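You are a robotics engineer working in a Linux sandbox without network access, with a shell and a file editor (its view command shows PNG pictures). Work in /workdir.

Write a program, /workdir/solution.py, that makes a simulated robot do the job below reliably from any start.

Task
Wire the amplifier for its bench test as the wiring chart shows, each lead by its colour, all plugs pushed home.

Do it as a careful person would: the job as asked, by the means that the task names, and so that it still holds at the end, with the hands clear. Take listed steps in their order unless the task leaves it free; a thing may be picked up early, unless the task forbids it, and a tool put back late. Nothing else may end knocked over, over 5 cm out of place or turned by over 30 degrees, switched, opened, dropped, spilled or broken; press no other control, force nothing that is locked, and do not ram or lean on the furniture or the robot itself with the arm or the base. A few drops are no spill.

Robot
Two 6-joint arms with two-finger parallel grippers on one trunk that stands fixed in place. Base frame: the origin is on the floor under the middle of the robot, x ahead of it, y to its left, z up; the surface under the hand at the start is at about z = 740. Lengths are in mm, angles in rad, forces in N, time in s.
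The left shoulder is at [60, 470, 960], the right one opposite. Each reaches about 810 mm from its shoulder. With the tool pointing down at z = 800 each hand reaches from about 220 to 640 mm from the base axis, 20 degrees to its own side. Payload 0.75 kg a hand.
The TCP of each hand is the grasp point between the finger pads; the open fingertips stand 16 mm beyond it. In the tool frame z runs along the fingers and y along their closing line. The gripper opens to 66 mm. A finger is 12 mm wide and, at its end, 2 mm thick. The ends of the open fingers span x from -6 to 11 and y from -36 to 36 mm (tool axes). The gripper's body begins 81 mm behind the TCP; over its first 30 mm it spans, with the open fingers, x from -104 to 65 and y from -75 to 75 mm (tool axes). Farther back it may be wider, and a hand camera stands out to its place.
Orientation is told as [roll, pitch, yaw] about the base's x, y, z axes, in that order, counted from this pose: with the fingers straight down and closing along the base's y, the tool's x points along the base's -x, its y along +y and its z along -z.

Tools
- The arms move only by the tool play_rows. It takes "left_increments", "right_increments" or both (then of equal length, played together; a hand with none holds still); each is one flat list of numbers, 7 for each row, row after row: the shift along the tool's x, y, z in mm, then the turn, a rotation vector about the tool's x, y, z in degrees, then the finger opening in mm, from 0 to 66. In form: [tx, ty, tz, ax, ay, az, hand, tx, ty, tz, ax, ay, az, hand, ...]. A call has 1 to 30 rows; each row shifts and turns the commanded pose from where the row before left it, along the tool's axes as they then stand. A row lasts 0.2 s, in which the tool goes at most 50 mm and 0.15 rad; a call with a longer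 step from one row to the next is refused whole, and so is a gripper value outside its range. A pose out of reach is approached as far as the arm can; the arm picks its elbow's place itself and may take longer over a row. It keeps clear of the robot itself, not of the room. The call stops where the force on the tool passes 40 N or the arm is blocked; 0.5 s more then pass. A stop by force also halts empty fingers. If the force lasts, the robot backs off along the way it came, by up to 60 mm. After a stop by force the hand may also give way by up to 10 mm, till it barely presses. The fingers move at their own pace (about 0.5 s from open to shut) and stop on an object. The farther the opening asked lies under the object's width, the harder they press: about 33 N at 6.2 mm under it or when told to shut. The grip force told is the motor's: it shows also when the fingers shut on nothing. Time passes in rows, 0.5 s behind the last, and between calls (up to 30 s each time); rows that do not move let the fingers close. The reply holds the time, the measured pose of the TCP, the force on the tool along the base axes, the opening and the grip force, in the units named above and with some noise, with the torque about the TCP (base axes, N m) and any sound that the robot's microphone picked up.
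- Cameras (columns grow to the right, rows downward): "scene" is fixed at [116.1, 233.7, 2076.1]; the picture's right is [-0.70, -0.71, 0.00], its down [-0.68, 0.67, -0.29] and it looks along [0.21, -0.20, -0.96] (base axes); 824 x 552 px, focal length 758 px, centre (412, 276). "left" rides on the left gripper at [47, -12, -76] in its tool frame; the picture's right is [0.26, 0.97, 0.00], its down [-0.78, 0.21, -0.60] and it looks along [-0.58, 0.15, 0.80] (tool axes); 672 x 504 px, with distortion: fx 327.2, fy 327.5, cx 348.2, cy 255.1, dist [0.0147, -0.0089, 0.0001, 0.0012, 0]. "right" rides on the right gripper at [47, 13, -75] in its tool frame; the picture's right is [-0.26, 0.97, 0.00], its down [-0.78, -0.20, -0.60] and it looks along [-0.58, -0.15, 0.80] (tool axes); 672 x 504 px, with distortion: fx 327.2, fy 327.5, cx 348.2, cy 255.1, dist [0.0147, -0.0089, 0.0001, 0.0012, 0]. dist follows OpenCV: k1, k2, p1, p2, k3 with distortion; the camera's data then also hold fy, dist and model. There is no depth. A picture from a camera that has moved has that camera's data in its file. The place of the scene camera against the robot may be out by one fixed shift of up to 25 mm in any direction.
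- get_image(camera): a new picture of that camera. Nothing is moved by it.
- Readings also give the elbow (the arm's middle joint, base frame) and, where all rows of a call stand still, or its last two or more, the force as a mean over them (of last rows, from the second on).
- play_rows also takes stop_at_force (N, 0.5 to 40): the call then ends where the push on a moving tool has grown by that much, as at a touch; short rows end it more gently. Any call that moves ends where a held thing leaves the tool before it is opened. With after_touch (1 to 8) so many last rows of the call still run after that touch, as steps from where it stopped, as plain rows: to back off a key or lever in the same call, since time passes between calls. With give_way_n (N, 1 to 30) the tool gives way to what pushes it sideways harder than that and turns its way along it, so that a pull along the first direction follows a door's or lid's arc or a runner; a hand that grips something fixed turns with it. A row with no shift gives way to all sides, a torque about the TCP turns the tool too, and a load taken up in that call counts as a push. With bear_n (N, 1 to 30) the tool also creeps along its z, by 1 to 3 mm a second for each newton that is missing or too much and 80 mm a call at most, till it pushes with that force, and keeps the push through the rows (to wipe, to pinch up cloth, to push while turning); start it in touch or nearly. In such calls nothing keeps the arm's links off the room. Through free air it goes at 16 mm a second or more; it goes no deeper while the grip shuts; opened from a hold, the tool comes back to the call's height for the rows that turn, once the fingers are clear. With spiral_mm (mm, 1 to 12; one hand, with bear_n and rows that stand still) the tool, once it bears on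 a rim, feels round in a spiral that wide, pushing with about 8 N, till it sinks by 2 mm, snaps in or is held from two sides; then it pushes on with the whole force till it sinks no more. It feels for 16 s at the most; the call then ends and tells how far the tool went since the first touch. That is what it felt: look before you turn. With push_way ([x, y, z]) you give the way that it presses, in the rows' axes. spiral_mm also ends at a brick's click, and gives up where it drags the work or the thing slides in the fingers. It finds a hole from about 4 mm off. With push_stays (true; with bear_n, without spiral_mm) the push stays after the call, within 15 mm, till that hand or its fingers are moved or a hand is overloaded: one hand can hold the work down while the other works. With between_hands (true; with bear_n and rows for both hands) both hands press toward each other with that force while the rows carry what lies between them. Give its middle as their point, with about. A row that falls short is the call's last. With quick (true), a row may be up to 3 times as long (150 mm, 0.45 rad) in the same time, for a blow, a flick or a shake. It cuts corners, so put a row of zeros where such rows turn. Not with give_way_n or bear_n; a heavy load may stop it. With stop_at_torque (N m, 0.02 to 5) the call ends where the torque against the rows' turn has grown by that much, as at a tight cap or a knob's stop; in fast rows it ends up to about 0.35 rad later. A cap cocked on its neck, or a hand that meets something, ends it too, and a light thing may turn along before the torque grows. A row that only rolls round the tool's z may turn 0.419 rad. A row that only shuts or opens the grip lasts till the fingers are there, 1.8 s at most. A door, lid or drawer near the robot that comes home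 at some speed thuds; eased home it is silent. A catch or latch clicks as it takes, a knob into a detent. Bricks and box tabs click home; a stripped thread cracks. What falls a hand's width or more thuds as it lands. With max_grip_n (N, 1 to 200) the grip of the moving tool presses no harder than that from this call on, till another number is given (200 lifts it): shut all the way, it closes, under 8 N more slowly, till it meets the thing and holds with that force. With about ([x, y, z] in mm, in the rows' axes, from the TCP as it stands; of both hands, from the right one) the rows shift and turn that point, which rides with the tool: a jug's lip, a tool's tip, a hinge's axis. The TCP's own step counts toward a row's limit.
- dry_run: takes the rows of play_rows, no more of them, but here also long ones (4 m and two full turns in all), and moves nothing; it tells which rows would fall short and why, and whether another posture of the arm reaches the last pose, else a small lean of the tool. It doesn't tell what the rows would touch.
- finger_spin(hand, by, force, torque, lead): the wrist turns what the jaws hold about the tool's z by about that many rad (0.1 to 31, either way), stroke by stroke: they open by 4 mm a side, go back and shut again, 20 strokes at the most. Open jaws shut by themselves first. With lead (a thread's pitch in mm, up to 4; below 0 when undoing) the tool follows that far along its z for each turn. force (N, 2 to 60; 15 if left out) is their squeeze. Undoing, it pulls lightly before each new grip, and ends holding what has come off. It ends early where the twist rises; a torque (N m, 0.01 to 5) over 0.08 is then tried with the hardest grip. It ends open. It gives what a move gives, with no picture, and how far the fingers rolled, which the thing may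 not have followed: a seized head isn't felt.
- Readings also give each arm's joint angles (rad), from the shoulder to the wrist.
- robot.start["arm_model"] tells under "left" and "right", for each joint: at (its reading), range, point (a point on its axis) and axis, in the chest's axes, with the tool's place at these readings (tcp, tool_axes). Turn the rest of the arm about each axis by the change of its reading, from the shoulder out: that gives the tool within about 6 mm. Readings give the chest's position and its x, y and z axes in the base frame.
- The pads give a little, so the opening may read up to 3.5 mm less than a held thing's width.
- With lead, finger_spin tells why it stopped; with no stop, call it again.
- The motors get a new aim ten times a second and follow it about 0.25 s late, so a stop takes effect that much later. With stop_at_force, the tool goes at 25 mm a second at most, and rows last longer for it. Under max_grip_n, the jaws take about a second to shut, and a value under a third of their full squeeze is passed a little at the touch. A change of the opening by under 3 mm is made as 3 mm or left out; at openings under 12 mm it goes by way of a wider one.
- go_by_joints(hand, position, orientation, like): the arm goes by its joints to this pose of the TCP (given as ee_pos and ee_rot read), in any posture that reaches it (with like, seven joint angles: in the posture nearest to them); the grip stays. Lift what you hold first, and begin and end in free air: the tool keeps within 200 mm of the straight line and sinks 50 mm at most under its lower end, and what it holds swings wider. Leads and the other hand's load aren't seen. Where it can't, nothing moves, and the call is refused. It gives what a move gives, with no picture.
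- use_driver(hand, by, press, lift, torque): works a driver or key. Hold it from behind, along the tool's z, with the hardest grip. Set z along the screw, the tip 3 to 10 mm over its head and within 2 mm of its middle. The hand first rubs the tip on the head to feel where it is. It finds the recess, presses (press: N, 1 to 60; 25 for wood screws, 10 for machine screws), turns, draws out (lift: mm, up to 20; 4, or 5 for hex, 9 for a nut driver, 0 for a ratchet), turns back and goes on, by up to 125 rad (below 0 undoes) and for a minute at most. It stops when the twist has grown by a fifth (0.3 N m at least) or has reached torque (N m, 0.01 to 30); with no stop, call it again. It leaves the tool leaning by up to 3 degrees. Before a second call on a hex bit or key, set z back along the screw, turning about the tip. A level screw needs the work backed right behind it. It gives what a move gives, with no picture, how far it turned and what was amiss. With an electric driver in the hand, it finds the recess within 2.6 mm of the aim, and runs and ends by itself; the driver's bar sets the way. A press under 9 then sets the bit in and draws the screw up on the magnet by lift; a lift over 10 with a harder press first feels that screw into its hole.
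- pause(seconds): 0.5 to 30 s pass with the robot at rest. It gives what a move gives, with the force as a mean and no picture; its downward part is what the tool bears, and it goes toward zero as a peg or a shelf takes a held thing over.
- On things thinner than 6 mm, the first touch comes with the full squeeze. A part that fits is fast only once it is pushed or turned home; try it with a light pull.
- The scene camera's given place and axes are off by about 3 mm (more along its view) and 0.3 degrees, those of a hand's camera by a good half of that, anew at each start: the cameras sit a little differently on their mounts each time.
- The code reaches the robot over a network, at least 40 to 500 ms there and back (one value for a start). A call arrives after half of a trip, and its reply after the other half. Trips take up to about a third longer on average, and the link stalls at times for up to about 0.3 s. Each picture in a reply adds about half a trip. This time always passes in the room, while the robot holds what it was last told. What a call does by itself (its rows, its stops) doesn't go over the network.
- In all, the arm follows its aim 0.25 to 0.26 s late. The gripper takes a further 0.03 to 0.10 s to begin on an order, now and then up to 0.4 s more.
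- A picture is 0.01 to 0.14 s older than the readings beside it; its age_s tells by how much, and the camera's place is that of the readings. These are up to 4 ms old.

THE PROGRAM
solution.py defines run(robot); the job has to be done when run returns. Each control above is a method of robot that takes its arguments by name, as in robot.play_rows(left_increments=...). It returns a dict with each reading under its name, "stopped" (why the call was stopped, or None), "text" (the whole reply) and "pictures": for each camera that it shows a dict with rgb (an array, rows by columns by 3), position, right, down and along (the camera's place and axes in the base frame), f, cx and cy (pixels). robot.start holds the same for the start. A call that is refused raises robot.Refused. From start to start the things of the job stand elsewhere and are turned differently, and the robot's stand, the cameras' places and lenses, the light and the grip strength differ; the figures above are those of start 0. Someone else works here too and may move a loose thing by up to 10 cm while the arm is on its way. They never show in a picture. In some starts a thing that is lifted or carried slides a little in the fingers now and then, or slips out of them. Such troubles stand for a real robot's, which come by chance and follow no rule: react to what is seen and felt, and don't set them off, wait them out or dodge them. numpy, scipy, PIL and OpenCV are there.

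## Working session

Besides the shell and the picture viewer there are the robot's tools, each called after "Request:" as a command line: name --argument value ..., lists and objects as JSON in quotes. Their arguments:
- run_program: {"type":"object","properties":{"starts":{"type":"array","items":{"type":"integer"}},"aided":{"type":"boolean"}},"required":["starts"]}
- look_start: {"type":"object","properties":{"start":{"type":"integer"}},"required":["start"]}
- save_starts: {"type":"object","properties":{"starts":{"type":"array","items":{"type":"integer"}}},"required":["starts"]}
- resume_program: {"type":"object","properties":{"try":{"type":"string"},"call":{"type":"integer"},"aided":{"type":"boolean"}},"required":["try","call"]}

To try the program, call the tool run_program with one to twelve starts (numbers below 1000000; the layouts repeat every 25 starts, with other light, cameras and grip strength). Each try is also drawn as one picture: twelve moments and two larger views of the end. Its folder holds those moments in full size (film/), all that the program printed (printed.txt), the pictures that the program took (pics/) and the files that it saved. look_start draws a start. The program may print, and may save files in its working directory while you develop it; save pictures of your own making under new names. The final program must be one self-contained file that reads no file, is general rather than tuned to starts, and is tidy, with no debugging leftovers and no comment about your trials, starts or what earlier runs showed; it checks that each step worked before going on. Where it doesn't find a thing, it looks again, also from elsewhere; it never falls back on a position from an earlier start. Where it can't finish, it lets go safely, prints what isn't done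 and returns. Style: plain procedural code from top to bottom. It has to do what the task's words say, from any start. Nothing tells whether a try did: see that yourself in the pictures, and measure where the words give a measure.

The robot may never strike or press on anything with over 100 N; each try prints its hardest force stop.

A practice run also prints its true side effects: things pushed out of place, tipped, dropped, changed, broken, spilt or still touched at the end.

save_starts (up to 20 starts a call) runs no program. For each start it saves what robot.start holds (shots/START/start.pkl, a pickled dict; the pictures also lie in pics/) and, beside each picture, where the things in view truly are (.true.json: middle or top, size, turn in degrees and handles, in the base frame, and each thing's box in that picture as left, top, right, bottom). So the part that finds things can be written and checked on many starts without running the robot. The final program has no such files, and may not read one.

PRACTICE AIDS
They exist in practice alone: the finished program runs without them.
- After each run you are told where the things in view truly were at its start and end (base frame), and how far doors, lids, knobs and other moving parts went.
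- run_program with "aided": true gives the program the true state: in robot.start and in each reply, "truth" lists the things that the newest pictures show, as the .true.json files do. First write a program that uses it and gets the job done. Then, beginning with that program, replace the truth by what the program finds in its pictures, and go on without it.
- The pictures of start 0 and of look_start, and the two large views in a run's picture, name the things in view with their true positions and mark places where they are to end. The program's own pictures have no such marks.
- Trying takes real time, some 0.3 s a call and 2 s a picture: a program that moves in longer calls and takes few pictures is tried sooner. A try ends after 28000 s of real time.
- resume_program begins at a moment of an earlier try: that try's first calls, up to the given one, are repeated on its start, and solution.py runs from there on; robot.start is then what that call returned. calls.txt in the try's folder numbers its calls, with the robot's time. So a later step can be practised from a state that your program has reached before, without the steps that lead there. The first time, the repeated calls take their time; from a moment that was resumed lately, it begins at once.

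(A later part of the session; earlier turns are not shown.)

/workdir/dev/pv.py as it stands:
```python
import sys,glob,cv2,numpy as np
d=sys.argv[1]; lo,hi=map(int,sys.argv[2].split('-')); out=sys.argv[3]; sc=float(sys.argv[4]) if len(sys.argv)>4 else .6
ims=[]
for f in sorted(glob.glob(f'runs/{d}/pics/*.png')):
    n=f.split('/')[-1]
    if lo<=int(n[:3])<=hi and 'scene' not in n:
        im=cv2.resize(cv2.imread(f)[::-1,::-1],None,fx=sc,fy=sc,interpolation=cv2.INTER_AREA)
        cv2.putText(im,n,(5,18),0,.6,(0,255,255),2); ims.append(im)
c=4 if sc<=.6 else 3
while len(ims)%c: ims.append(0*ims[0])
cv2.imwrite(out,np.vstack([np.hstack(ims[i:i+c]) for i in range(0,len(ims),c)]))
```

View /workdir/v/a.png

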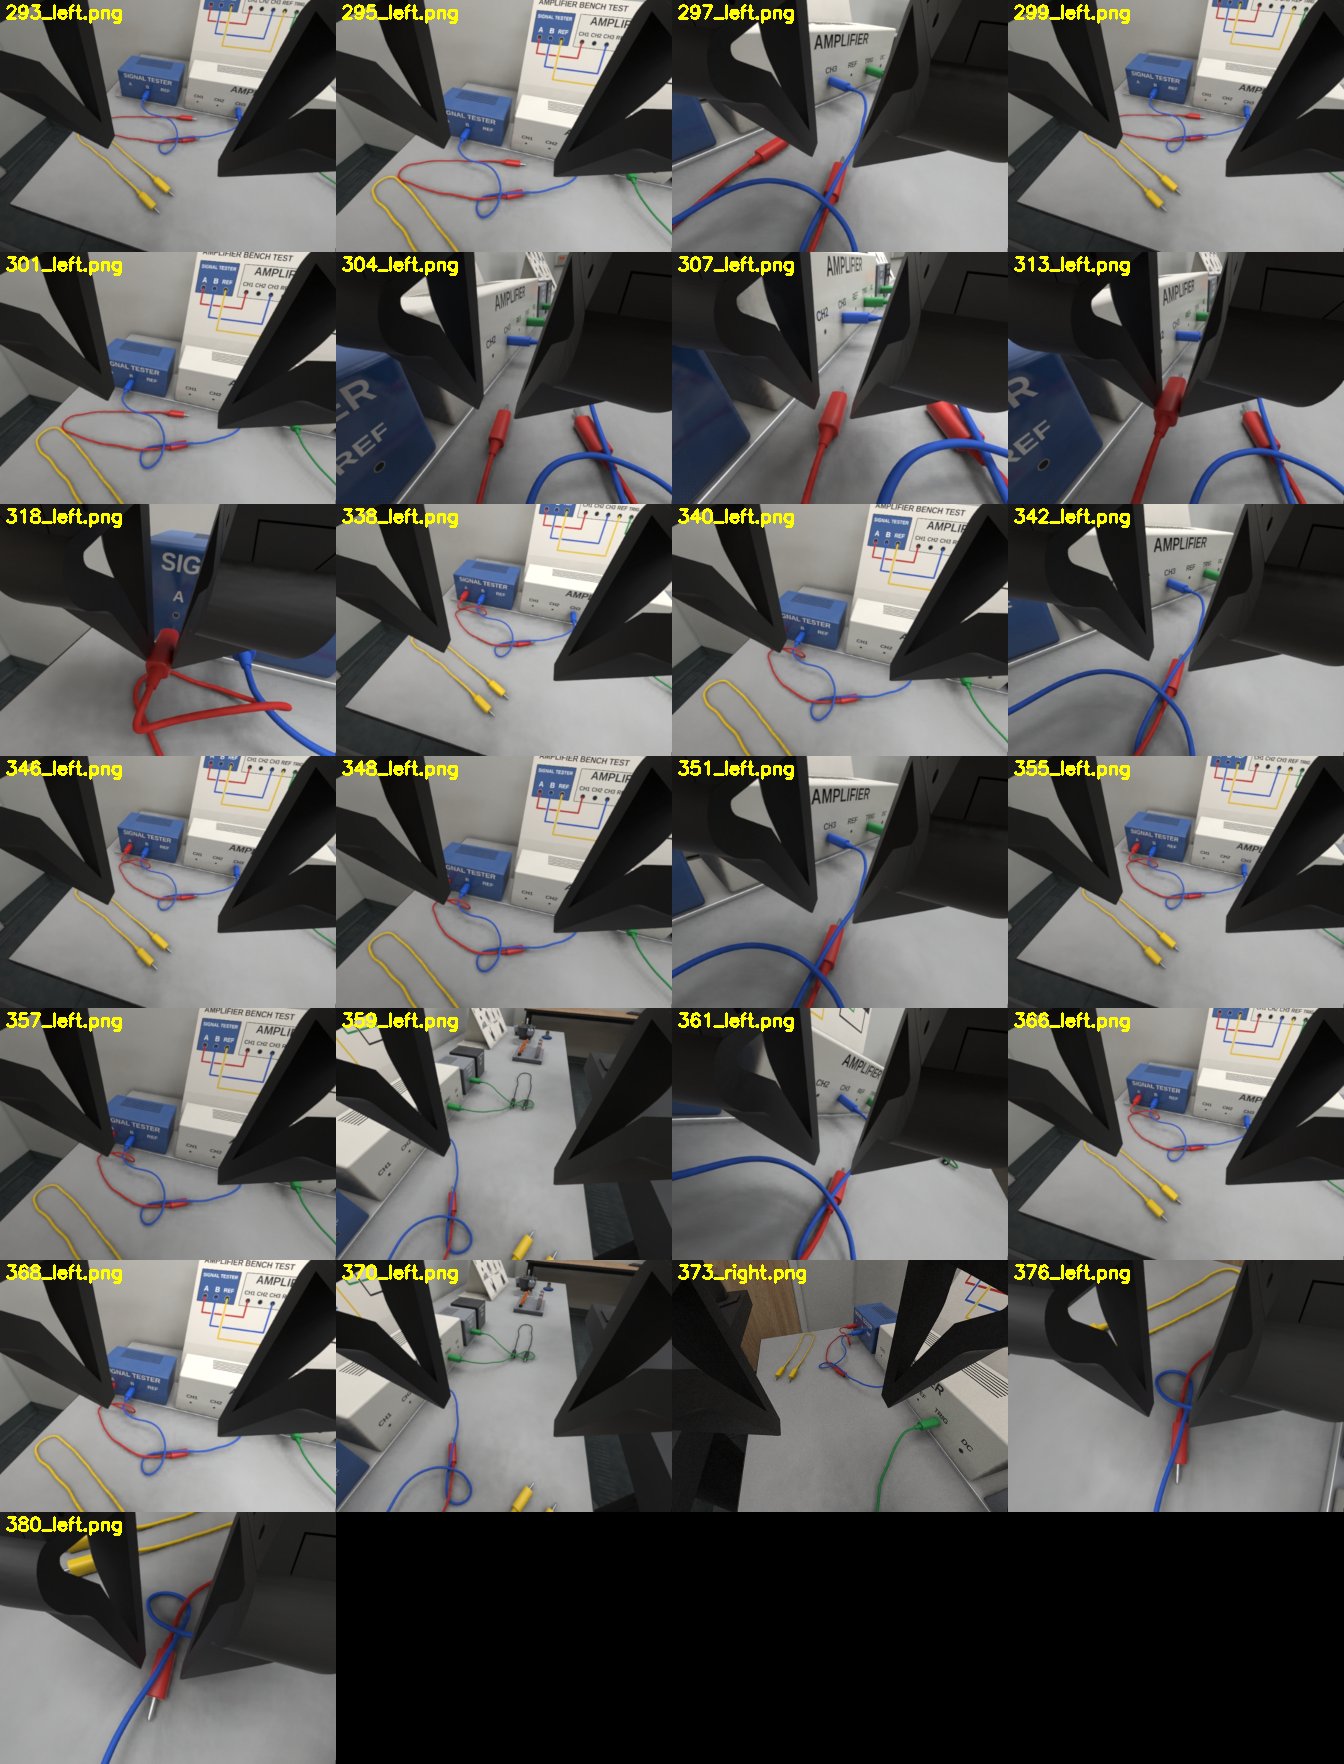

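View /workdir/v/b.png

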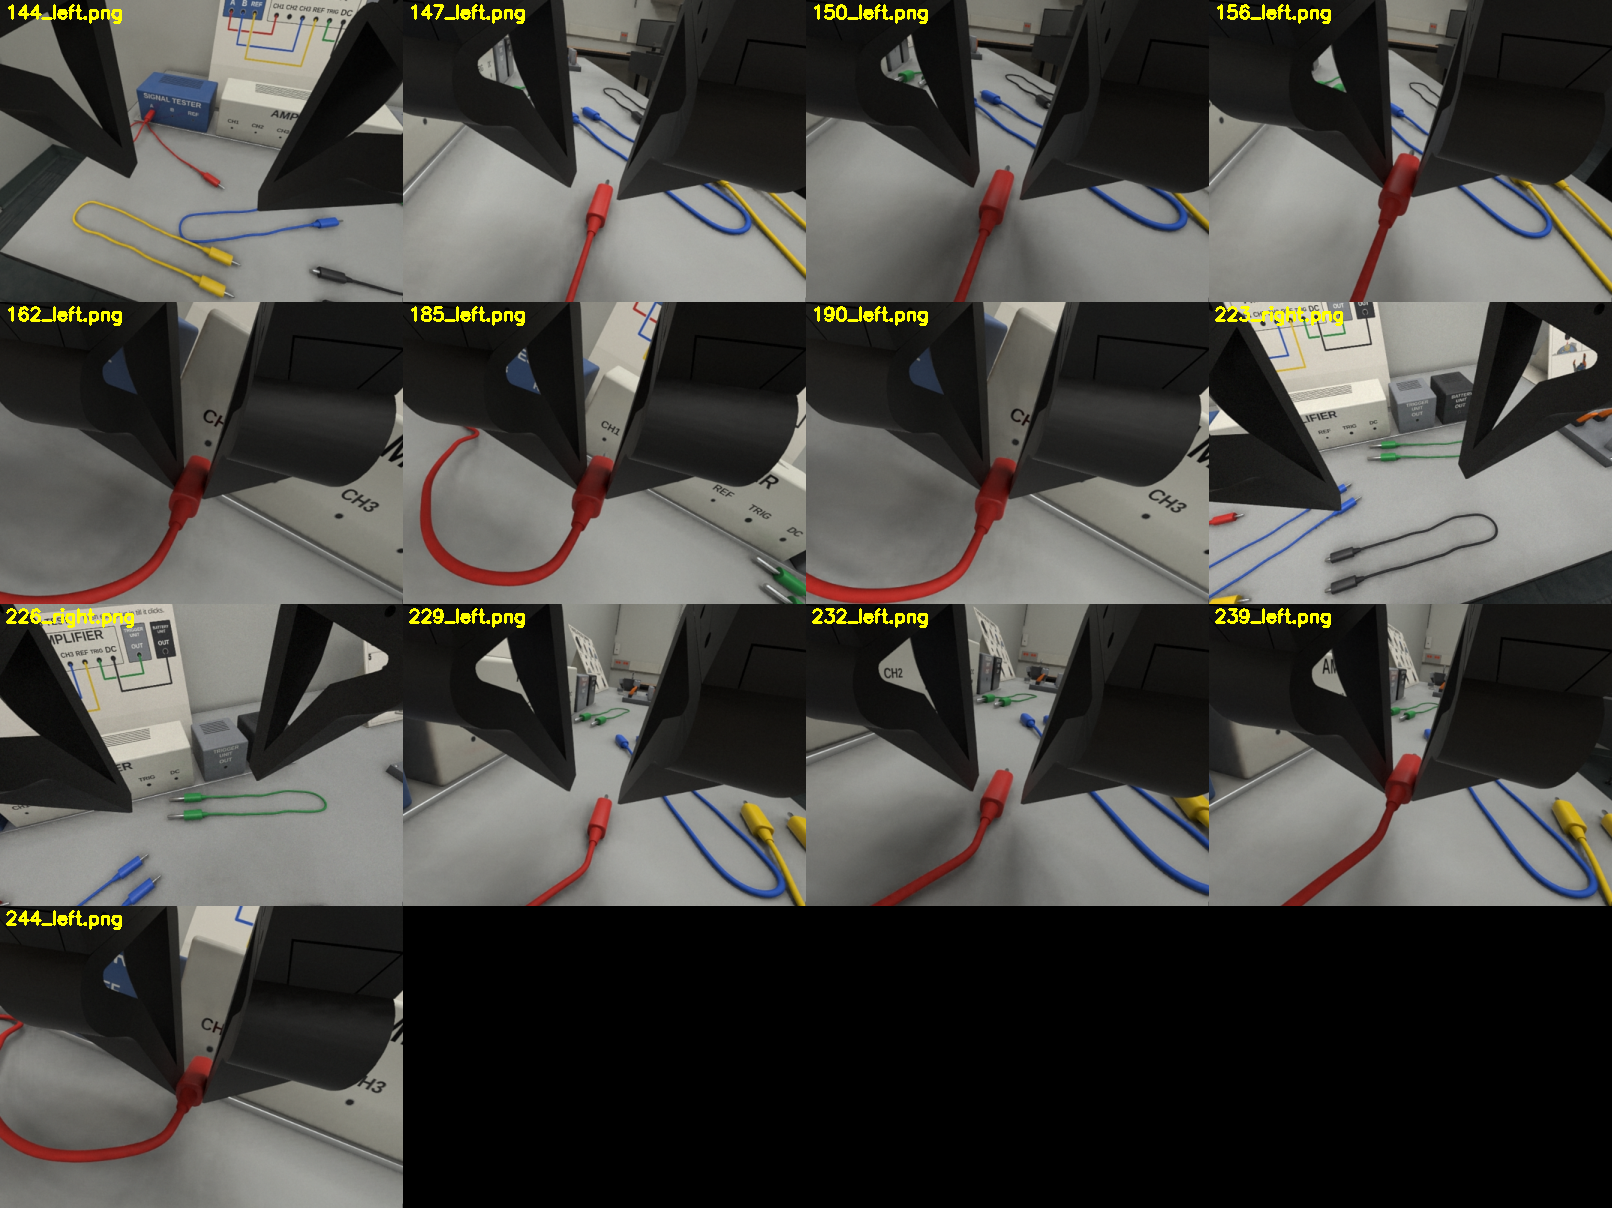

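View /workdir/v/c.png

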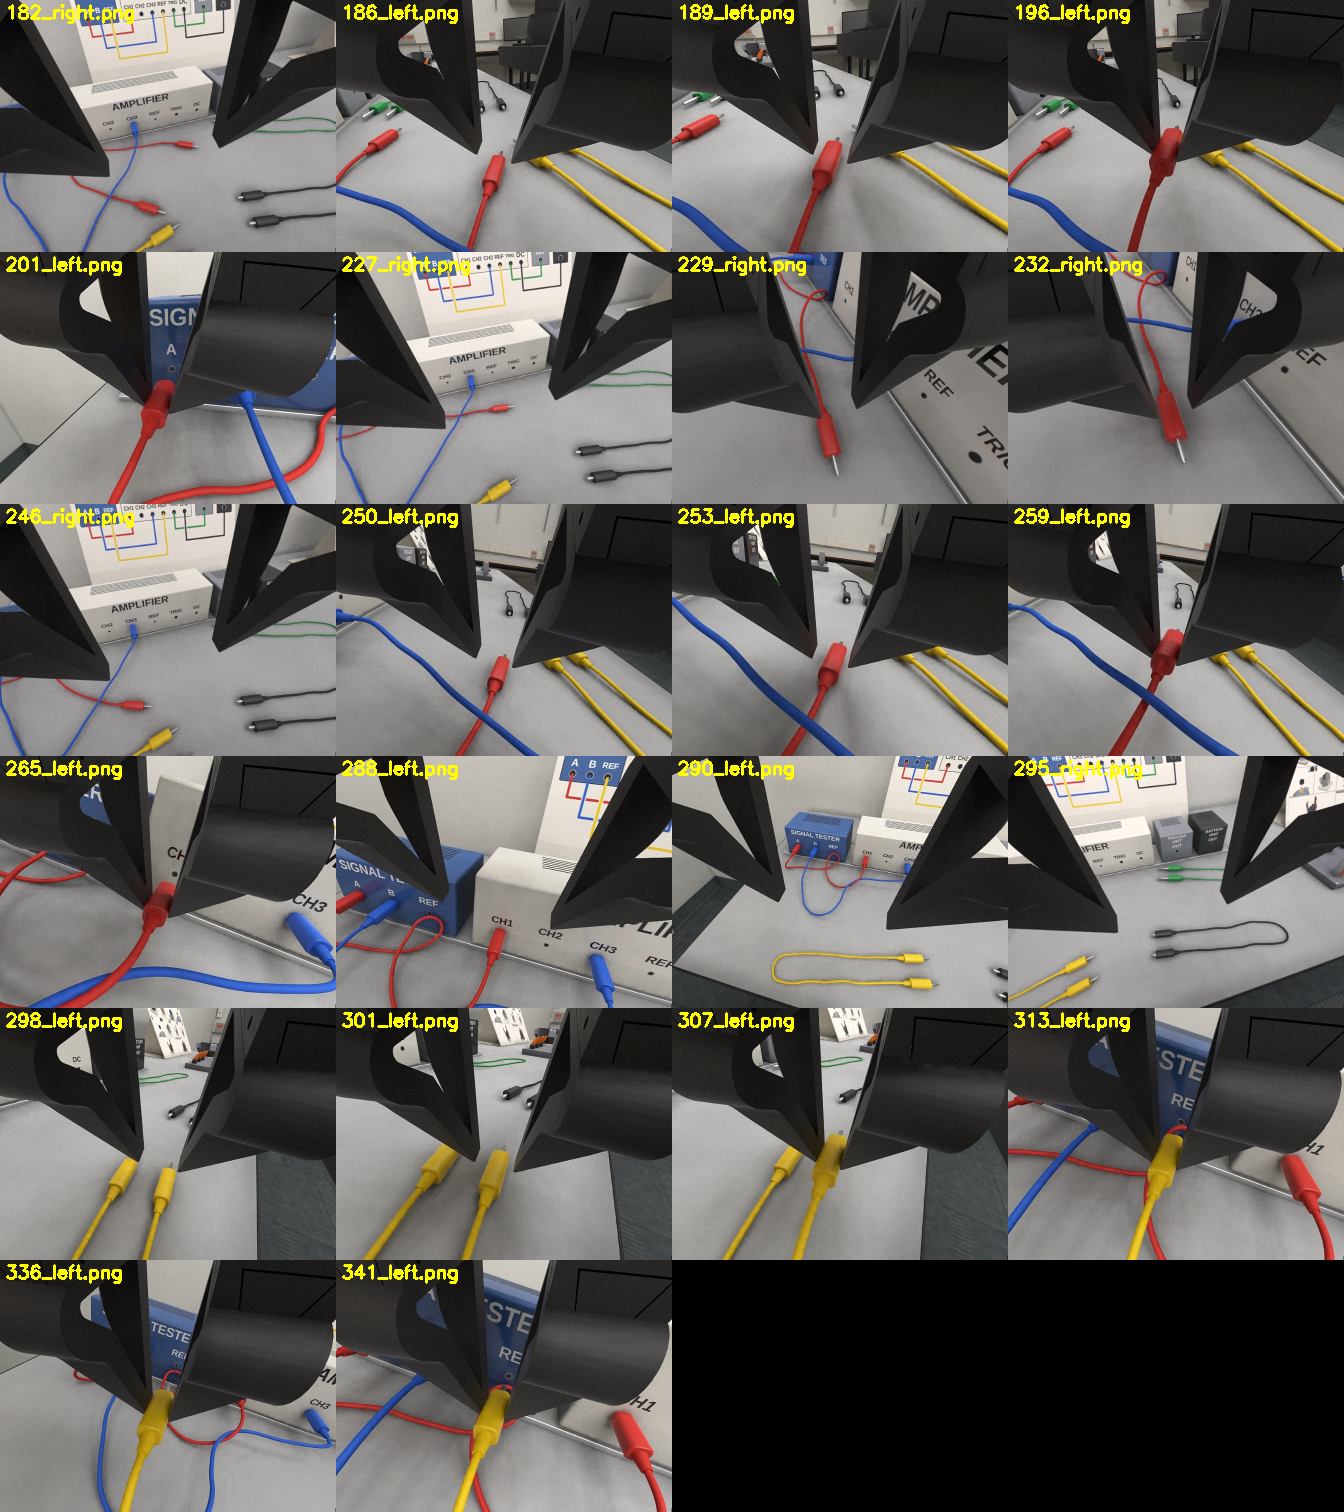

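Request:
run_program --starts '[86,500005,700007,300015,91,112,108,106,902002,128,430016,640013]'

```text
start 86: the program ran to its end; ended at 749 s after 485 calls; force stops 0; side effects: none; picture: runs/027_start86/film.png
truly, at the start (base frame, mm): red lead middle [517.0, 190.0, 743.0]; red plug middle [526.0, 52.0, 746.0], turned 6.0 degrees; red plug middle [488.0, 55.0, 746.0], turned 166.0 degrees; blue lead middle [412.0, 107.0, 743.0]; blue plug middle [429.0, -30.0, 746.0], turned 169.0 degrees; blue plug middle [391.0, -29.0, 746.0], turned 8.0 degrees; yellow lead middle [280.0, 144.0, 743.0]; yellow plug middle [326.0, 13.0, 746.0], turned 21.0 degrees; yellow plug middle [289.0, 6.0, 746.0], turned 21.0 degrees; green lead middle [506.0, -326.0, 743.0]; green plug middle [462.0, -185.0, 747.0], turned 41.0 degrees; green plug middle [431.0, -206.0, 747.0], turned -153.0 degrees; black lead middle [397.0, -241.0, 743.0]; black plug middle [438.0, -109.0, 746.0], turned 15.0 degrees; black plug middle [401.0, -113.0, 746.0], turned 177.0 degrees
truly, at the end (base frame, mm): red lead middle [428.0, 114.0, 757.0]; red plug middle [541.0, 20.0, 778.0], turned 90.0 degrees; red plug middle [541.0, 210.0, 778.0], turned 95.0 degrees; blue lead middle [441.0, 38.0, 759.0]; blue plug middle [541.0, -84.0, 778.0], turned -96.0 degrees; blue plug middle [541.0, 160.0, 778.0], turned 135.0 degrees; yellow lead middle [421.0, -12.0, 758.0]; yellow plug middle [541.0, 110.0, 778.0], turned 95.0 degrees; yellow plug middle [541.0, -136.0, 778.0], turned 172.0 degrees; green lead middle [430.0, -274.0, 755.0]; green plug middle [549.0, -188.0, 778.0], turned 88.0 degrees; green plug middle [549.0, -340.0, 778.0], turned -88.0 degrees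; black lead middle [434.0, -339.0, 753.0]; black plug middle [539.0, -240.0, 778.0], turned -85.0 degrees; black plug middle [539.0, -445.0, 778.0], turned -90.0 degrees; finger link middle [369.0, -685.0, 778.0], turned 90.0 degrees
All ten plugs are home.

start 500005: the program ran to its end; ended at 1085 s after 613 calls; force stops 1, the hardest at 40 N; side effects: none; picture: runs/027_start500005/film.png
truly, at the start (base frame, mm): red lead middle [492.0, 173.0, 743.0]; red plug middle [517.0, 38.0, 746.0], turned 12.0 degrees; red plug middle [479.0, 36.0, 746.0], turned 11.0 degrees; blue lead middle [475.0, 82.0, 743.0]; blue plug middle [517.0, -49.0, 746.0], turned 180.0 degrees; blue plug middle [479.0, -56.0, 746.0], turned 19.0 degrees; yellow lead middle [366.0, 183.0, 743.0]; yellow plug middle [321.0, 53.0, 746.0], turned -17.0 degrees; yellow plug middle [287.0, 70.0, 746.0], turned -17.0 degrees; green lead middle [525.0, -328.0, 743.0]; green plug middle [505.0, -181.0, 747.0], turned 37.0 degrees; green plug middle [473.0, -201.0, 747.0], turned -155.0 degrees; black lead middle [395.0, -440.0, 743.0]; black plug middle [406.0, -305.0, 746.0], turned 13.0 degrees; black plug middle [368.0, -307.0, 746.0], turned 173.0 degrees
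truly, at the end (base frame, mm): red lead middle [446.0, 127.0, 762.0]; red plug middle [541.0, 210.0, 778.0], turned 94.0 degrees; red plug middle [541.0, 20.0, 778.0], turned 89.0 degrees; blue lead middle [439.0, 62.0, 764.0]; blue plug middle [539.0, -84.0, 778.0], turned -91.0 degrees; blue plug middle [541.0, 160.0, 778.0], turned 95.0 degrees; yellow lead middle [439.0, -12.0, 760.0]; yellow plug middle [541.0, -136.0, 778.0], turned -87.0 degrees; yellow plug middle [541.0, 110.0, 778.0], turned 92.0 degrees; green lead middle [421.0, -274.0, 757.0]; green plug middle [549.0, -188.0, 778.0], turned 90.0 degrees; green plug middle [549.0, -340.0, 778.0], turned -89.0 degrees; black lead middle [416.0, -344.0, 758.0]; black plug middle [539.0, -445.0, 778.0], turned -89.0 degrees; black plug middle [539.0, -240.0, 778.0], turned -2.0 degrees; finger link middle [368.0, -685.0, 778.0], turned 90.0 degrees
stopped in row 13 (left hand): the force on the tool passed its limit at 40 N (the readings are from after the stop); the commanded pose is now the measured one
the black plug isn't where it was
the black plug isn't where it was
All ten plugs are home.

start 700007: the program ran to its end; ended at 1415 s after 1172 calls; force stops 9, the hardest at 40 N; side effects: none; picture: runs/027_start700007/film.png
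truly, at the start (base frame, mm): red lead middle [513.0, -50.0, 743.0]; red plug middle [482.0, -186.0, 746.0], turned -24.0 degrees; red plug middle [451.0, -165.0, 746.0], turned 137.0 degrees; blue lead middle [368.0, 157.0, 743.0]; blue plug middle [383.0, 19.0, 746.0], turned 169.0 degrees; blue plug middle [345.0, 20.0, 746.0], turned 8.0 degrees; yellow lead middle [286.0, 37.0, 743.0]; yellow plug middle [335.0, -93.0, 746.0], turned 23.0 degrees; yellow plug middle [298.0, -101.0, 746.0], turned 23.0 degrees; green lead middle [465.0, -447.0, 743.0]; green plug middle [524.0, -313.0, 747.0], turned -10.0 degrees; green plug middle [488.0, -302.0, 747.0], turned 157.0 degrees; black lead middle [306.0, -378.0, 743.0]; black plug middle [346.0, -248.0, 746.0], turned 0.0 degrees; black plug middle [309.0, -242.0, 746.0], turned 160.0 degrees; wiring chart middle [755.0, -214.0, 891.0], turned -93.0 degrees
truly, at the end (base frame, mm): red lead middle [518.0, 121.0, 758.0]; red plug middle [541.0, 20.0, 778.0], turned -90.0 degrees; red plug middle [541.0, 210.0, 778.0], turned -94.0 degrees; blue lead middle [450.0, 78.0, 765.0]; blue plug middle [541.0, 160.0, 778.0], turned 97.0 degrees; blue plug middle [541.0, -84.0, 778.0], turned -93.0 degrees; yellow lead middle [437.0, -14.0, 759.0]; yellow plug middle [541.0, -136.0, 778.0], turned -176.0 degrees; yellow plug middle [538.0, 109.0, 778.0], turned -128.0 degrees; green lead middle [428.0, -311.0, 756.0]; green plug middle [549.0, -340.0, 778.0], turned -89.0 degrees; green plug middle [549.0, -188.0, 778.0], turned 37.0 degrees; black lead middle [416.0, -343.0, 756.0]; black plug middle [539.0, -445.0, 778.0], turned -88.0 degrees; black plug middle [539.0, -240.0, 778.0], turned -86.0 degrees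; finger link middle [368.0, -685.0, 778.0], turned 90.0 degrees
stopped in row 2 (left hand): the force on the tool passed its limit at 40 N (the readings are from after the stop); the commanded pose is now the measured one
stopped in row 5 (left hand): the force on the tool passed its limit at 40 N (the readings are from after the stop); the commanded pose is now the measured one
stopped in row 4 (left hand): the force on the tool passed its limit at 40 N (the readings are from after the stop); the commanded pose is now the measured one
stopped in row 2 (left hand): the force on the tool passed its limit at 40 N (the readings are from after the stop); the commanded pose is now the measured one
stopped in row 2 (left hand): the force on the tool passed its limit at 40 N (the readings are from after the stop); the commanded pose is now the measured one
stopped in row 2 (left hand): the force on the tool passed its limit at 40 N (the readings are from after the stop); the commanded pose is now the measured one
stopped in row 2 (left hand): the force on the tool passed its limit at 40 N (the readings are from after the stop); the commanded pose is now the measured one
stopped in row 2 (left hand): the force on the tool passed its limit at 40 N (the readings are from after the stop); the commanded pose is now the measured one
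stopped in row 2 (left hand): the force on the tool passed its limit at 40 N (the readings are from after the stop); the commanded pose is now the measured one
Not done: yellow in tester REF

start 300015: the program ran to its end; ended at 681 s after 508 calls; force stops 0; side effects: none; picture: runs/027_start300015/film.png
truly, at the start (base frame, mm): red lead middle [480.0, 2.0, 743.0]; red plug middle [539.0, -121.0, 746.0], turned 31.0 degrees; red plug middle [504.0, -135.0, 746.0], turned -168.0 degrees; blue lead middle [420.0, 185.0, 743.0]; blue plug middle [428.0, 47.0, 746.0], turned 166.0 degrees; blue plug middle [390.0, 50.0, 746.0], turned 5.0 degrees; yellow lead middle [304.0, 85.0, 743.0]; yellow plug middle [306.0, -53.0, 746.0], turned 3.0 degrees; yellow plug middle [268.0, -48.0, 746.0], turned 3.0 degrees; green lead middle [478.0, -451.0, 743.0]; green plug middle [524.0, -313.0, 747.0], turned -4.0 degrees; green plug middle [487.0, -305.0, 747.0], turned 163.0 degrees; black lead middle [335.0, -238.0, 743.0]; black plug middle [425.0, -135.0, 746.0], turned -23.0 degrees; black plug middle [393.0, -115.0, 746.0], turned 137.0 degrees
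truly, at the end (base frame, mm): red lead middle [500.0, 130.0, 754.0]; red plug middle [541.0, 20.0, 778.0], turned 89.0 degrees; red plug middle [541.0, 210.0, 778.0], turned -176.0 degrees; blue lead middle [439.0, 38.0, 759.0]; blue plug middle [541.0, -84.0, 778.0], turned -88.0 degrees; blue plug middle [541.0, 160.0, 778.0], turned -113.0 degrees; yellow lead middle [440.0, -13.0, 759.0]; yellow plug middle [541.0, -136.0, 778.0], turned -78.0 degrees; yellow plug middle [541.0, 110.0, 778.0], turned 94.0 degrees; green lead middle [411.0, -264.0, 755.0]; green plug middle [549.0, -340.0, 778.0], turned -92.0 degrees; green plug middle [549.0, -188.0, 778.0], turned -85.0 degrees; black lead middle [416.0, -344.0, 756.0]; black plug middle [538.0, -445.0, 778.0], turned -81.0 degrees; black plug middle [539.0, -240.0, 777.0], turned -47.0 degrees; finger link middle [368.0, -685.0, 778.0], turned 90.0 degrees
All ten plugs are home.

start 91: the program ran to its end; ended at 705 s after 531 calls; force stops 0; side effects: none; picture: runs/027_start91/film.png
truly, at the start (base frame, mm): red lead middle [502.0, 85.0, 743.0]; red plug middle [486.0, -51.0, 746.0], turned -4.0 degrees; red plug middle [448.0, -41.0, 746.0], turned 3.0 degrees; blue lead middle [494.0, -35.0, 743.0]; blue plug middle [491.0, -165.0, 746.0], turned 152.0 degrees; blue plug middle [450.0, -173.0, 746.0], turned 165.0 degrees; yellow lead middle [377.0, 47.0, 743.0]; yellow plug middle [315.0, -76.0, 746.0], turned -25.0 degrees; yellow plug middle [283.0, -54.0, 746.0], turned -25.0 degrees; green lead middle [484.0, -406.0, 743.0]; green plug middle [494.0, -260.0, 747.0], turned 10.0 degrees; green plug middle [457.0, -262.0, 747.0], turned 177.0 degrees; black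 lead middle [302.0, -406.0, 743.0]; black plug middle [389.0, -300.0, 746.0], turned -21.0 degrees; black plug middle [356.0, -281.0, 746.0], turned 138.0 degrees; fingertip middle [444.0, -685.0, 774.0], turned 90.0 degrees
truly, at the end (base frame, mm): red lead middle [504.0, 117.0, 756.0]; red plug middle [541.0, 210.0, 778.0], turned 93.0 degrees; red plug middle [540.0, 20.0, 778.0], turned 90.0 degrees; blue lead middle [498.0, 65.0, 758.0]; blue plug middle [541.0, -84.0, 778.0], turned -89.0 degrees; blue plug middle [541.0, 160.0, 778.0], turned -91.0 degrees; yellow lead middle [447.0, -13.0, 761.0]; yellow plug middle [541.0, -136.0, 778.0], turned -88.0 degrees; yellow plug middle [541.0, 110.0, 778.0], turned -92.0 degrees; green lead middle [427.0, -308.0, 756.0]; green plug middle [549.0, -340.0, 778.0], turned -90.0 degrees; green plug middle [549.0, -188.0, 778.0], turned 89.0 degrees; black lead middle [445.0, -348.0, 758.0]; black plug middle [538.0, -445.0, 777.0], turned -83.0 degrees; black plug middle [539.0, -240.0, 778.0], turned 90.0 degrees; finger link middle [368.0, -685.0, 778.0], turned 90.0 degrees
All ten plugs are home.

start 112: the program ran to its end; ended at 1141 s after 610 calls; force stops 0; side effects: none; picture: runs/027_start112/film.png
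truly, at the start (base frame, mm): red lead middle [523.0, 129.0, 743.0]; red plug middle [511.0, -11.0, 746.0], turned -15.0 degrees; red plug middle [477.0, 5.0, 746.0], turned 145.0 degrees; blue lead middle [452.0, -1.0, 743.0]; blue plug middle [421.0, -137.0, 746.0], turned 134.0 degrees; blue plug middle [391.0, -114.0, 746.0], turned -28.0 degrees; yellow lead middle [290.0, 75.0, 743.0]; yellow plug middle [331.0, -57.0, 746.0], turned 20.0 degrees; yellow plug middle [294.0, -63.0, 746.0], turned 20.0 degrees; green lead middle [529.0, -310.0, 743.0]; green plug middle [531.0, -162.0, 747.0], turned 23.0 degrees; green plug middle [495.0, -173.0, 747.0], turned -170.0 degrees; black lead middle [382.0, -365.0, 743.0]; black plug middle [409.0, -232.0, 746.0], turned 7.0 degrees; black plug middle [371.0, -230.0, 746.0], turned 166.0 degrees; wiring chart middle [750.0, -141.0, 891.0], turned -93.0 degrees
truly, at the end (base frame, mm): red lead middle [498.0, 147.0, 759.0]; red plug middle [541.0, 210.0, 778.0], turned -100.0 degrees; red plug middle [541.0, 20.0, 778.0], turned 90.0 degrees; blue lead middle [494.0, 56.0, 756.0]; blue plug middle [541.0, -84.0, 778.0], turned -90.0 degrees; blue plug middle [541.0, 160.0, 778.0], turned 86.0 degrees; yellow lead middle [439.0, -12.0, 760.0]; yellow plug middle [541.0, -136.0, 778.0], turned -89.0 degrees; yellow plug middle [541.0, 110.0, 778.0], turned 90.0 degrees; green lead middle [433.0, -280.0, 756.0]; green plug middle [549.0, -188.0, 778.0], turned -51.0 degrees; green plug middle [549.0, -340.0, 778.0], turned -90.0 degrees; black lead middle [430.0, -341.0, 756.0]; black plug middle [539.0, -240.0, 778.0], turned 25.0 degrees; black plug middle [539.0, -445.0, 778.0], turned -89.0 degrees; finger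 link middle [368.0, -685.0, 778.0], turned 90.0 degrees
the black plug isn't seen in the fingers
All ten plugs are home.

start 108: the program ran to its end; ended at 763 s after 529 calls; force stops 0; side effects: none; picture: runs/027_start108/film.png
truly, at the start (base frame, mm): red lead middle [519.0, 102.0, 743.0]; red plug middle [546.0, -33.0, 746.0], turned 13.0 degrees; red plug middle [508.0, -35.0, 746.0], turned 174.0 degrees; blue lead middle [360.0, -30.0, 743.0]; blue plug middle [432.0, -148.0, 746.0], turned -166.0 degrees; blue plug middle [397.0, -164.0, 746.0], turned 33.0 degrees; yellow lead middle [296.0, 134.0, 743.0]; yellow plug middle [298.0, -5.0, 746.0], turned 3.0 degrees; yellow plug middle [261.0, 0.0, 746.0], turned 3.0 degrees; green lead middle [476.0, -390.0, 743.0]; green plug middle [527.0, -253.0, 747.0], turned -6.0 degrees; green plug middle [490.0, -245.0, 747.0], turned 161.0 degrees; black lead middle [301.0, -287.0, 743.0]; black plug middle [317.0, -152.0, 746.0], turned 11.0 degrees; black plug middle [279.0, -153.0, 746.0], turned 171.0 degrees
truly, at the end (base frame, mm): red lead middle [498.0, 163.0, 756.0]; red plug middle [541.0, 20.0, 778.0], turned 88.0 degrees; red plug middle [541.0, 210.0, 778.0], turned -92.0 degrees; blue lead middle [478.0, 72.0, 760.0]; blue plug middle [541.0, -84.0, 778.0], turned -87.0 degrees; blue plug middle [541.0, 160.0, 778.0], turned 143.0 degrees; yellow lead middle [422.0, -13.0, 758.0]; yellow plug middle [541.0, 110.0, 778.0], turned 90.0 degrees; yellow plug middle [541.0, -136.0, 778.0], turned 120.0 degrees; green lead middle [421.0, -268.0, 755.0]; green plug middle [549.0, -188.0, 778.0], turned -11.0 degrees; green plug middle [549.0, -340.0, 778.0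], turned -90.0 degrees; black lead middle [415.0, -345.0, 756.0]; black plug middle [538.0, -445.0, 777.0], turned -83.0 degrees; black plug middle [538.0, -240.0, 777.0], turned -76.0 degrees; finger link middle [368.0, -685.0, 778.0], turned 90.0 degrees
All ten plugs are home.

start 106: the program ran to its end; ended at 890 s after 508 calls; force stops 0; side effects: none; picture: runs/027_start106/film.png
truly, at the start (base frame, mm): red lead middle [448.0, 137.0, 743.0]; red plug middle [508.0, 12.0, 746.0], turned 28.0 degrees; red plug middle [471.0, 1.0, 746.0], turned 173.0 degrees; blue lead middle [474.0, -51.0, 743.0]; blue plug middle [500.0, -179.0, 746.0], turned 134.0 degrees; blue plug middle [469.0, -156.0, 746.0], turned -28.0 degrees; yellow lead middle [390.0, -97.0, 743.0]; yellow plug middle [428.0, -230.0, 746.0], turned 18.0 degrees; yellow plug middle [391.0, -235.0, 746.0], turned 18.0 degrees; green lead middle [515.0, -446.0, 743.0]; green plug middle [514.0, -300.0, 747.0], turned 14.0 degrees; green plug middle [477.0, -305.0, 747.0], turned -179.0 degrees; black lead middle [433.0, -442.0, 743.0]; black plug middle [377.0, -318.0, 746.0], turned 42.0 degrees; black plug middle [345.0, -339.0, 746.0], turned -157.0 degrees
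truly, at the end (base frame, mm): red lead middle [432.0, 89.0, 758.0]; red plug middle [541.0, 160.0, 778.0], turned 94.0 degrees; red plug middle [541.0, -30.0, 778.0], turned 90.0 degrees; blue lead middle [476.0, -11.0, 759.0]; blue plug middle [541.0, -134.0, 778.0], turned -89.0 degrees; blue plug middle [541.0, 110.0, 778.0], turned 89.0 degrees; yellow lead middle [444.0, -62.0, 760.0]; yellow plug middle [541.0, -186.0, 778.0], turned -104.0 degrees; yellow plug middle [541.0, 60.0, 778.0], turned -89.0 degrees; green lead middle [424.0, -313.0, 756.0]; green plug middle [549.0, -238.0, 778.0], turned 89.0 degrees; green plug middle [549.0, -390.0, 778.0], turned -91.0 degrees; black lead middle [458.0, -424.0, 766.0]; black plug middle [539.0, -495.0, 778.0], turned 90.0 degrees; black plug middle [539.0, -290.0, 778.0], turned 91.0 degrees; finger link middle [369.0, -735.0, 778.0], turned 90.0 degrees
All ten plugs are home.

start 902002: the program ran to its end; ended at 764 s after 483 calls; force stops 0; side effects: none; picture: runs/027_start902002/film.png
truly, at the start (base frame, mm): red lead middle [463.0, 174.0, 743.0]; red plug middle [477.0, 37.0, 746.0], turned 8.0 degrees; red plug middle [439.0, 38.0, 746.0], turned 169.0 degrees; blue lead middle [410.0, 75.0, 743.0]; blue plug middle [408.0, -65.0, 746.0], turned 152.0 degrees; blue plug middle [372.0, -52.0, 746.0], turned -10.0 degrees; yellow lead middle [322.0, 63.0, 743.0]; yellow plug middle [304.0, -74.0, 746.0], turned -5.0 degrees; yellow plug middle [268.0, -64.0, 746.0], turned -5.0 degrees; green lead middle [456.0, -299.0, 743.0]; green plug middle [432.0, -153.0, 747.0], turned 30.0 degrees; green plug middle [397.0, -168.0, 747.0], turned -163.0 degrees; black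 lead middle [297.0, -282.0, 743.0]; black plug middle [292.0, -146.0, 746.0], turned 20.0 degrees; black plug middle [255.0, -152.0, 746.0], turned 180.0 degrees; wiring chart middle [707.0, -84.0, 891.0], turned -85.0 degrees
truly, at the end (base frame, mm): red lead middle [383.0, 168.0, 760.0]; red plug middle [491.0, 260.0, 778.0], turned 88.0 degrees; red plug middle [491.0, 70.0, 778.0], turned -88.0 degrees; blue lead middle [401.0, 93.0, 762.0]; blue plug middle [491.0, -34.0, 778.0], turned 89.0 degrees; blue plug middle [491.0, 210.0, 778.0], turned -90.0 degrees; yellow lead middle [393.0, 38.0, 763.0]; yellow plug middle [491.0, -86.0, 778.0], turned -62.0 degrees; yellow plug middle [491.0, 160.0, 778.0], turned -91.0 degrees; green lead middle [372.0, -220.0, 755.0]; green plug middle [499.0, -138.0, 778.0], turned -81.0 degrees; green plug middle [499.0, -290.0, 778.0], turned -89.0 degrees; black lead middle [365.0, -293.0, 758.0]; black plug middle [488.0, -395.0, 778.0], turned -95.0 degrees; black plug middle [489.0, -190.0, 778.0], turned -90.0 degrees; finger link middle [318.0, -635.0, 778.0], turned 90.0 degrees
All ten plugs are home.

start 128: the program ran to its end; ended at 745 s after 504 calls; force stops 0; side effects: none; picture: runs/027_start128/film.png
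truly, at the start (base frame, mm): red lead middle [449.0, 199.0, 743.0]; red plug middle [527.0, 85.0, 746.0], turned 37.0 degrees; red plug middle [493.0, 68.0, 746.0], turned -163.0 degrees; blue lead middle [368.0, 58.0, 743.0]; blue plug middle [468.0, -37.0, 746.0], turned 45.0 degrees; blue plug middle [438.0, -61.0, 746.0], turned 45.0 degrees; yellow lead middle [310.0, 139.0, 744.0]; yellow plug middle [306.0, 1.0, 746.0], turned 170.0 degrees; yellow plug middle [272.0, 7.0, 746.0], turned 129.0 degrees; green lead middle [504.0, -310.0, 743.0]; green plug middle [491.0, -165.0, 747.0], turned 19.0 degrees; green plug middle [454.0, -173.0, 747.0], turned -174.0 degrees; black lead middle [312.0, -290.0, 743.0]; black plug middle [346.0, -158.0, 746.0], turned 3.0 degrees; black plug middle [308.0, -154.0, 746.0], turned 163.0 degrees
truly, at the end (base frame, mm): red lead middle [432.0, 168.0, 757.0]; red plug middle [541.0, 70.0, 778.0], turned 89.0 degrees; red plug middle [541.0, 260.0, 778.0], turned -91.0 degrees; blue lead middle [421.0, 88.0, 757.0]; blue plug middle [541.0, 210.0, 778.0], turned -92.0 degrees; blue plug middle [541.0, -34.0, 778.0], turned -90.0 degrees; yellow lead middle [421.0, 37.0, 759.0]; yellow plug middle [541.0, 160.0, 778.0], turned -103.0 degrees; yellow plug middle [541.0, -87.0, 778.0], turned -88.0 degrees; green lead middle [421.0, -218.0, 755.0]; green plug middle [549.0, -138.0, 778.0], turned -59.0 degrees; green plug middle [549.0, -290.0, 778.0], turned -88.0 degrees; black lead middle [416.0, -294.0, 757.0]; black plug middle [539.0, -395.0, 778.0], turned -84.0 degrees; black plug middle [539.0, -190.0, 777.0], turned -47.0 degrees; finger link middle [368.0, -635.0, 778.0], turned 90.0 degrees
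All ten plugs are home.

start 430016: the program ran to its end; ended at 898 s after 562 calls; force stops 0; side effects: none; picture: runs/027_start430016/film.png
truly, at the start (base frame, mm): red lead middle [502.0, 86.0, 743.0]; red plug middle [486.0, -50.0, 746.0], turned -4.0 degrees; red plug middle [448.0, -41.0, 746.0], turned 4.0 degrees; blue lead middle [494.0, -35.0, 743.0]; blue plug middle [491.0, -164.0, 746.0], turned 153.0 degrees; blue plug middle [450.0, -173.0, 746.0], turned 165.0 degrees; yellow lead middle [377.0, 48.0, 743.0]; yellow plug middle [315.0, -76.0, 746.0], turned -25.0 degrees; yellow plug middle [283.0, -54.0, 746.0], turned -25.0 degrees; green lead middle [484.0, -406.0, 743.0]; green plug middle [494.0, -260.0, 747.0], turned 10.0 degrees; green plug middle [457.0, -262.0, 747.0], turned 177.0 degrees; black lead middle [302.0, -405.0, 743.0]; black plug middle [389.0, -300.0, 746.0], turned -21.0 degrees; black plug middle [356.0, -281.0, 746.0], turned 138.0 degrees
truly, at the end (base frame, mm): red lead middle [502.0, 121.0, 756.0]; red plug middle [541.0, 210.0, 778.0], turned -91.0 degrees; red plug middle [541.0, 20.0, 778.0], turned 90.0 degrees; blue lead middle [499.0, 62.0, 758.0]; blue plug middle [541.0, -84.0, 778.0], turned -88.0 degrees; blue plug middle [541.0, 160.0, 778.0], turned -93.0 degrees; yellow lead middle [447.0, -12.0, 761.0]; yellow plug middle [541.0, -136.0, 778.0], turned -82.0 degrees; yellow plug middle [541.0, 110.0, 778.0], turned 105.0 degrees; green lead middle [429.0, -309.0, 755.0]; green plug middle [549.0, -340.0, 778.0], turned -89.0 degrees; green plug middle [549.0, -188.0, 778.0], turned -80.0 degrees; black lead middle [449.0, -351.0, 758.0]; black plug middle [539.0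, -445.0, 778.0], turned -88.0 degrees; black plug middle [539.0, -240.0, 777.0], turned -77.0 degrees; finger link middle [369.0, -685.0, 778.0], turned 90.0 degrees
the black plug isn't where it was
All ten plugs are home.

start 640013: the program ran to its end; ended at 662 s after 495 calls; force stops 0; side effects: none; picture: runs/027_start640013/film.png
truly, at the start (base frame, mm): red lead middle [482.0, 172.0, 743.0]; red plug middle [482.0, 34.0, 746.0], turned 2.0 degrees; red plug middle [444.0, 39.0, 746.0], turned 162.0 degrees; blue lead middle [342.0, 184.0, 743.0]; blue plug middle [400.0, 58.0, 746.0], turned -173.0 degrees; blue plug middle [364.0, 47.0, 746.0], turned 26.0 degrees; yellow lead middle [256.0, 44.0, 742.0]; yellow plug middle [350.0, -56.0, 746.0], turned -153.0 degrees; yellow plug middle [319.0, -78.0, 746.0], turned -153.0 degrees; green lead middle [520.0, -286.0, 744.0]; green plug middle [508.0, -140.0, 747.0], turned 32.0 degrees; green plug middle [474.0, -156.0, 747.0], turned -161.0 degrees; black lead middle [408.0, -291.0, 743.0]; black plug middle [390.0, -156.0, 746.0], turned 25.0 degrees; black plug middle [354.0, -166.0, 746.0], turned -175.0 degrees; wiring chart middle [760.0, -120.0, 891.0], turned -92.0 degrees
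truly, at the end (base frame, mm): red lead middle [441.0, 125.0, 758.0]; red plug middle [541.0, 20.0, 778.0], turned 89.0 degrees; red plug middle [541.0, 210.0, 778.0], turned -105.0 degrees; blue lead middle [421.0, 37.0, 757.0]; blue plug middle [541.0, 160.0, 778.0], turned -100.0 degrees; blue plug middle [541.0, -84.0, 778.0], turned -89.0 degrees; yellow lead middle [421.0, -12.0, 759.0]; yellow plug middle [541.0, 110.0, 778.0], turned 89.0 degrees; yellow plug middle [541.0, -136.0, 778.0], turned -90.0 degrees; green lead middle [459.0, -313.0, 757.0]; green plug middle [549.0, -188.0, 778.0], turned 52.0 degrees; green plug middle [549.0, -340.0, 778.0], turned -89.0 degrees; black lead middle [434.0, -346.0, 767.0]; black plug middle [538.0, -445.0, 778.0], turned -87.0 degrees; black plug middle [538.0, -240.0, 777.0], turned 90.0 degrees; finger link middle [368.0, -685.0, 778.0], turned 90.0 degrees
All ten plugs are home.
```

```bash
cd /workdir; ls runs/027_start700007/pics/*.png | xargs -n1 basename | tr '\n' ' '; echo;  ls runs/027_start500005/pics/*.png | xargs -n1 basename | tr '\n' ' '; python3 dev/pv.py 027_start700007 255-470 v/a.png 0.5
```

```text
000_left.png 000_right.png 000_scene.png 006_left.png 008_left.png 011_left.png 013_left.png 016_left.png 018_left.png 022_right.png 025_right.png 027_right.png 030_right.png 032_right.png 035_right.png 037_right.png 040_right.png 042_right.png 046_left.png 049_left.png 051_left.png 054_left.png 057_left.png 064_left.png 070_left.png 094_left.png 098_right.png 1005_left.png 1007_left.png 1029_left.png 102_right.png 1031_left.png 1056_right.png 1058_right.png 1060_right.png 1063_left.png 1065_left.png 1067_left.png 1086_left.png 1088_left.png 1111_left.png 1113_left.png 1133_left.png 1135_left.png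 1158_left.png 1160_left.png 117_right.png 1182_left.png 1184_left.png 119_right.png 1207_left.png 1209_left.png 1231_right.png 1233_right.png 1235_right.png 123_right.png 129_right.png 135_right.png 156_right.png 159_right.png 162_right.png 177_right.png 180_left.png 183_left.png 190_left.png 196_left.png 216_right.png 219_right.png 222_right.png 236_right.png 239_left.png 243_left.png 249_left.png 254_left.png 274_left.png 276_left.png 279_left.png 285_left.png 291_left.png 314_left.png 319_left.png 346_left.png 348_left.png 368_left.png 370_left.png 393_left.png 395_left.png 419_left.png 421_left.png 444_left.png 446_left.png 470_left.png 472_left.png 495_left.png 499_right.png 502_left.png 506_right.png 509_right.png 515_right.png 520_right.png 542_right.png 544_right.png 547_right.png 553_right.png 559_right.png 581_right.png 583_right.png 587_right.png 593_right.png 598_right.png 625_right.png 627_right.png 630_right.png 636_right.png 641_right.png 664_right.png 666_right.png 669_right.png 675_right.png 680_right.png 702_left.png 704_left.png 706_left.png 729_left.png 731_left.png 750_left.png 752_left.png 775_left.png 777_left.png 798_left.png 801_left.png 824_left.png 826_left.png 850_left.png 852_left.png 876_right.png 878_right.png 880_right.png 883_left.png 885_left.png 888_left.png 910_left.png 912_left.png 931_left.png 933_left.png 956_left.png 958_left.png 980_left.png 982_left.png 
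000_left.png 000_right.png 000_scene.png 006_left.png 008_left.png 011_left.png 014_left.png 016_left.png 019_left.png 023_right.png 026_right.png 028_right.png 031_right.png 033_right.png 036_right.png 038_right.png 041_right.png 043_right.png 047_left.png 050_left.png 054_right.png 057_right.png 060_right.png 077_right.png 079_right.png 083_right.png 090_right.png 096_right.png 124_right.png 127_right.png 130_right.png 147_right.png 150_right.png 153_right.png 160_right.png 165_right.png 193_right.png 196_left.png 200_left.png 206_left.png 212_left.png 235_right.png 237_right.png 240_right.png 256_right.png 259_right.png 262_right.png 268_right.png 274_right.png 295_left.png 297_left.png 299_left.png 301_left.png 305_left.png 311_left.png 322_left.png 324_left.png 326_left.png 329_left.png 336_left.png 341_left.png 361_left.png 363_left.png 366_left.png 369_left.png 383_left.png 386_left.png 389_left.png 395_left.png 400_left.png 424_right.png 427_right.png 429_right.png 431_right.png 434_right.png 450_right.png 452_right.png 455_right.png 461_right.png 467_right.png 484_right.png 486_right.png 489_right.png 493_right.png 495_right.png 497_right.png 499_right.png 501_right.png 506_right.png 508_right.png 510_right.png 512_right.png 515_right.png 518_right.png 521_right.png 534_right.png 536_right.png 539_right.png 546_right.png 551_right.png 569_left.png 571_left.png 575_left.png 581_left.png 586_left.png 605_left.png 608_left.png 611_left.png 624_left.png 627_right.png 630_right.png 636_right.png 642_right.png 662_left.png 664_left.png 667_right.png 669_right.png 
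```

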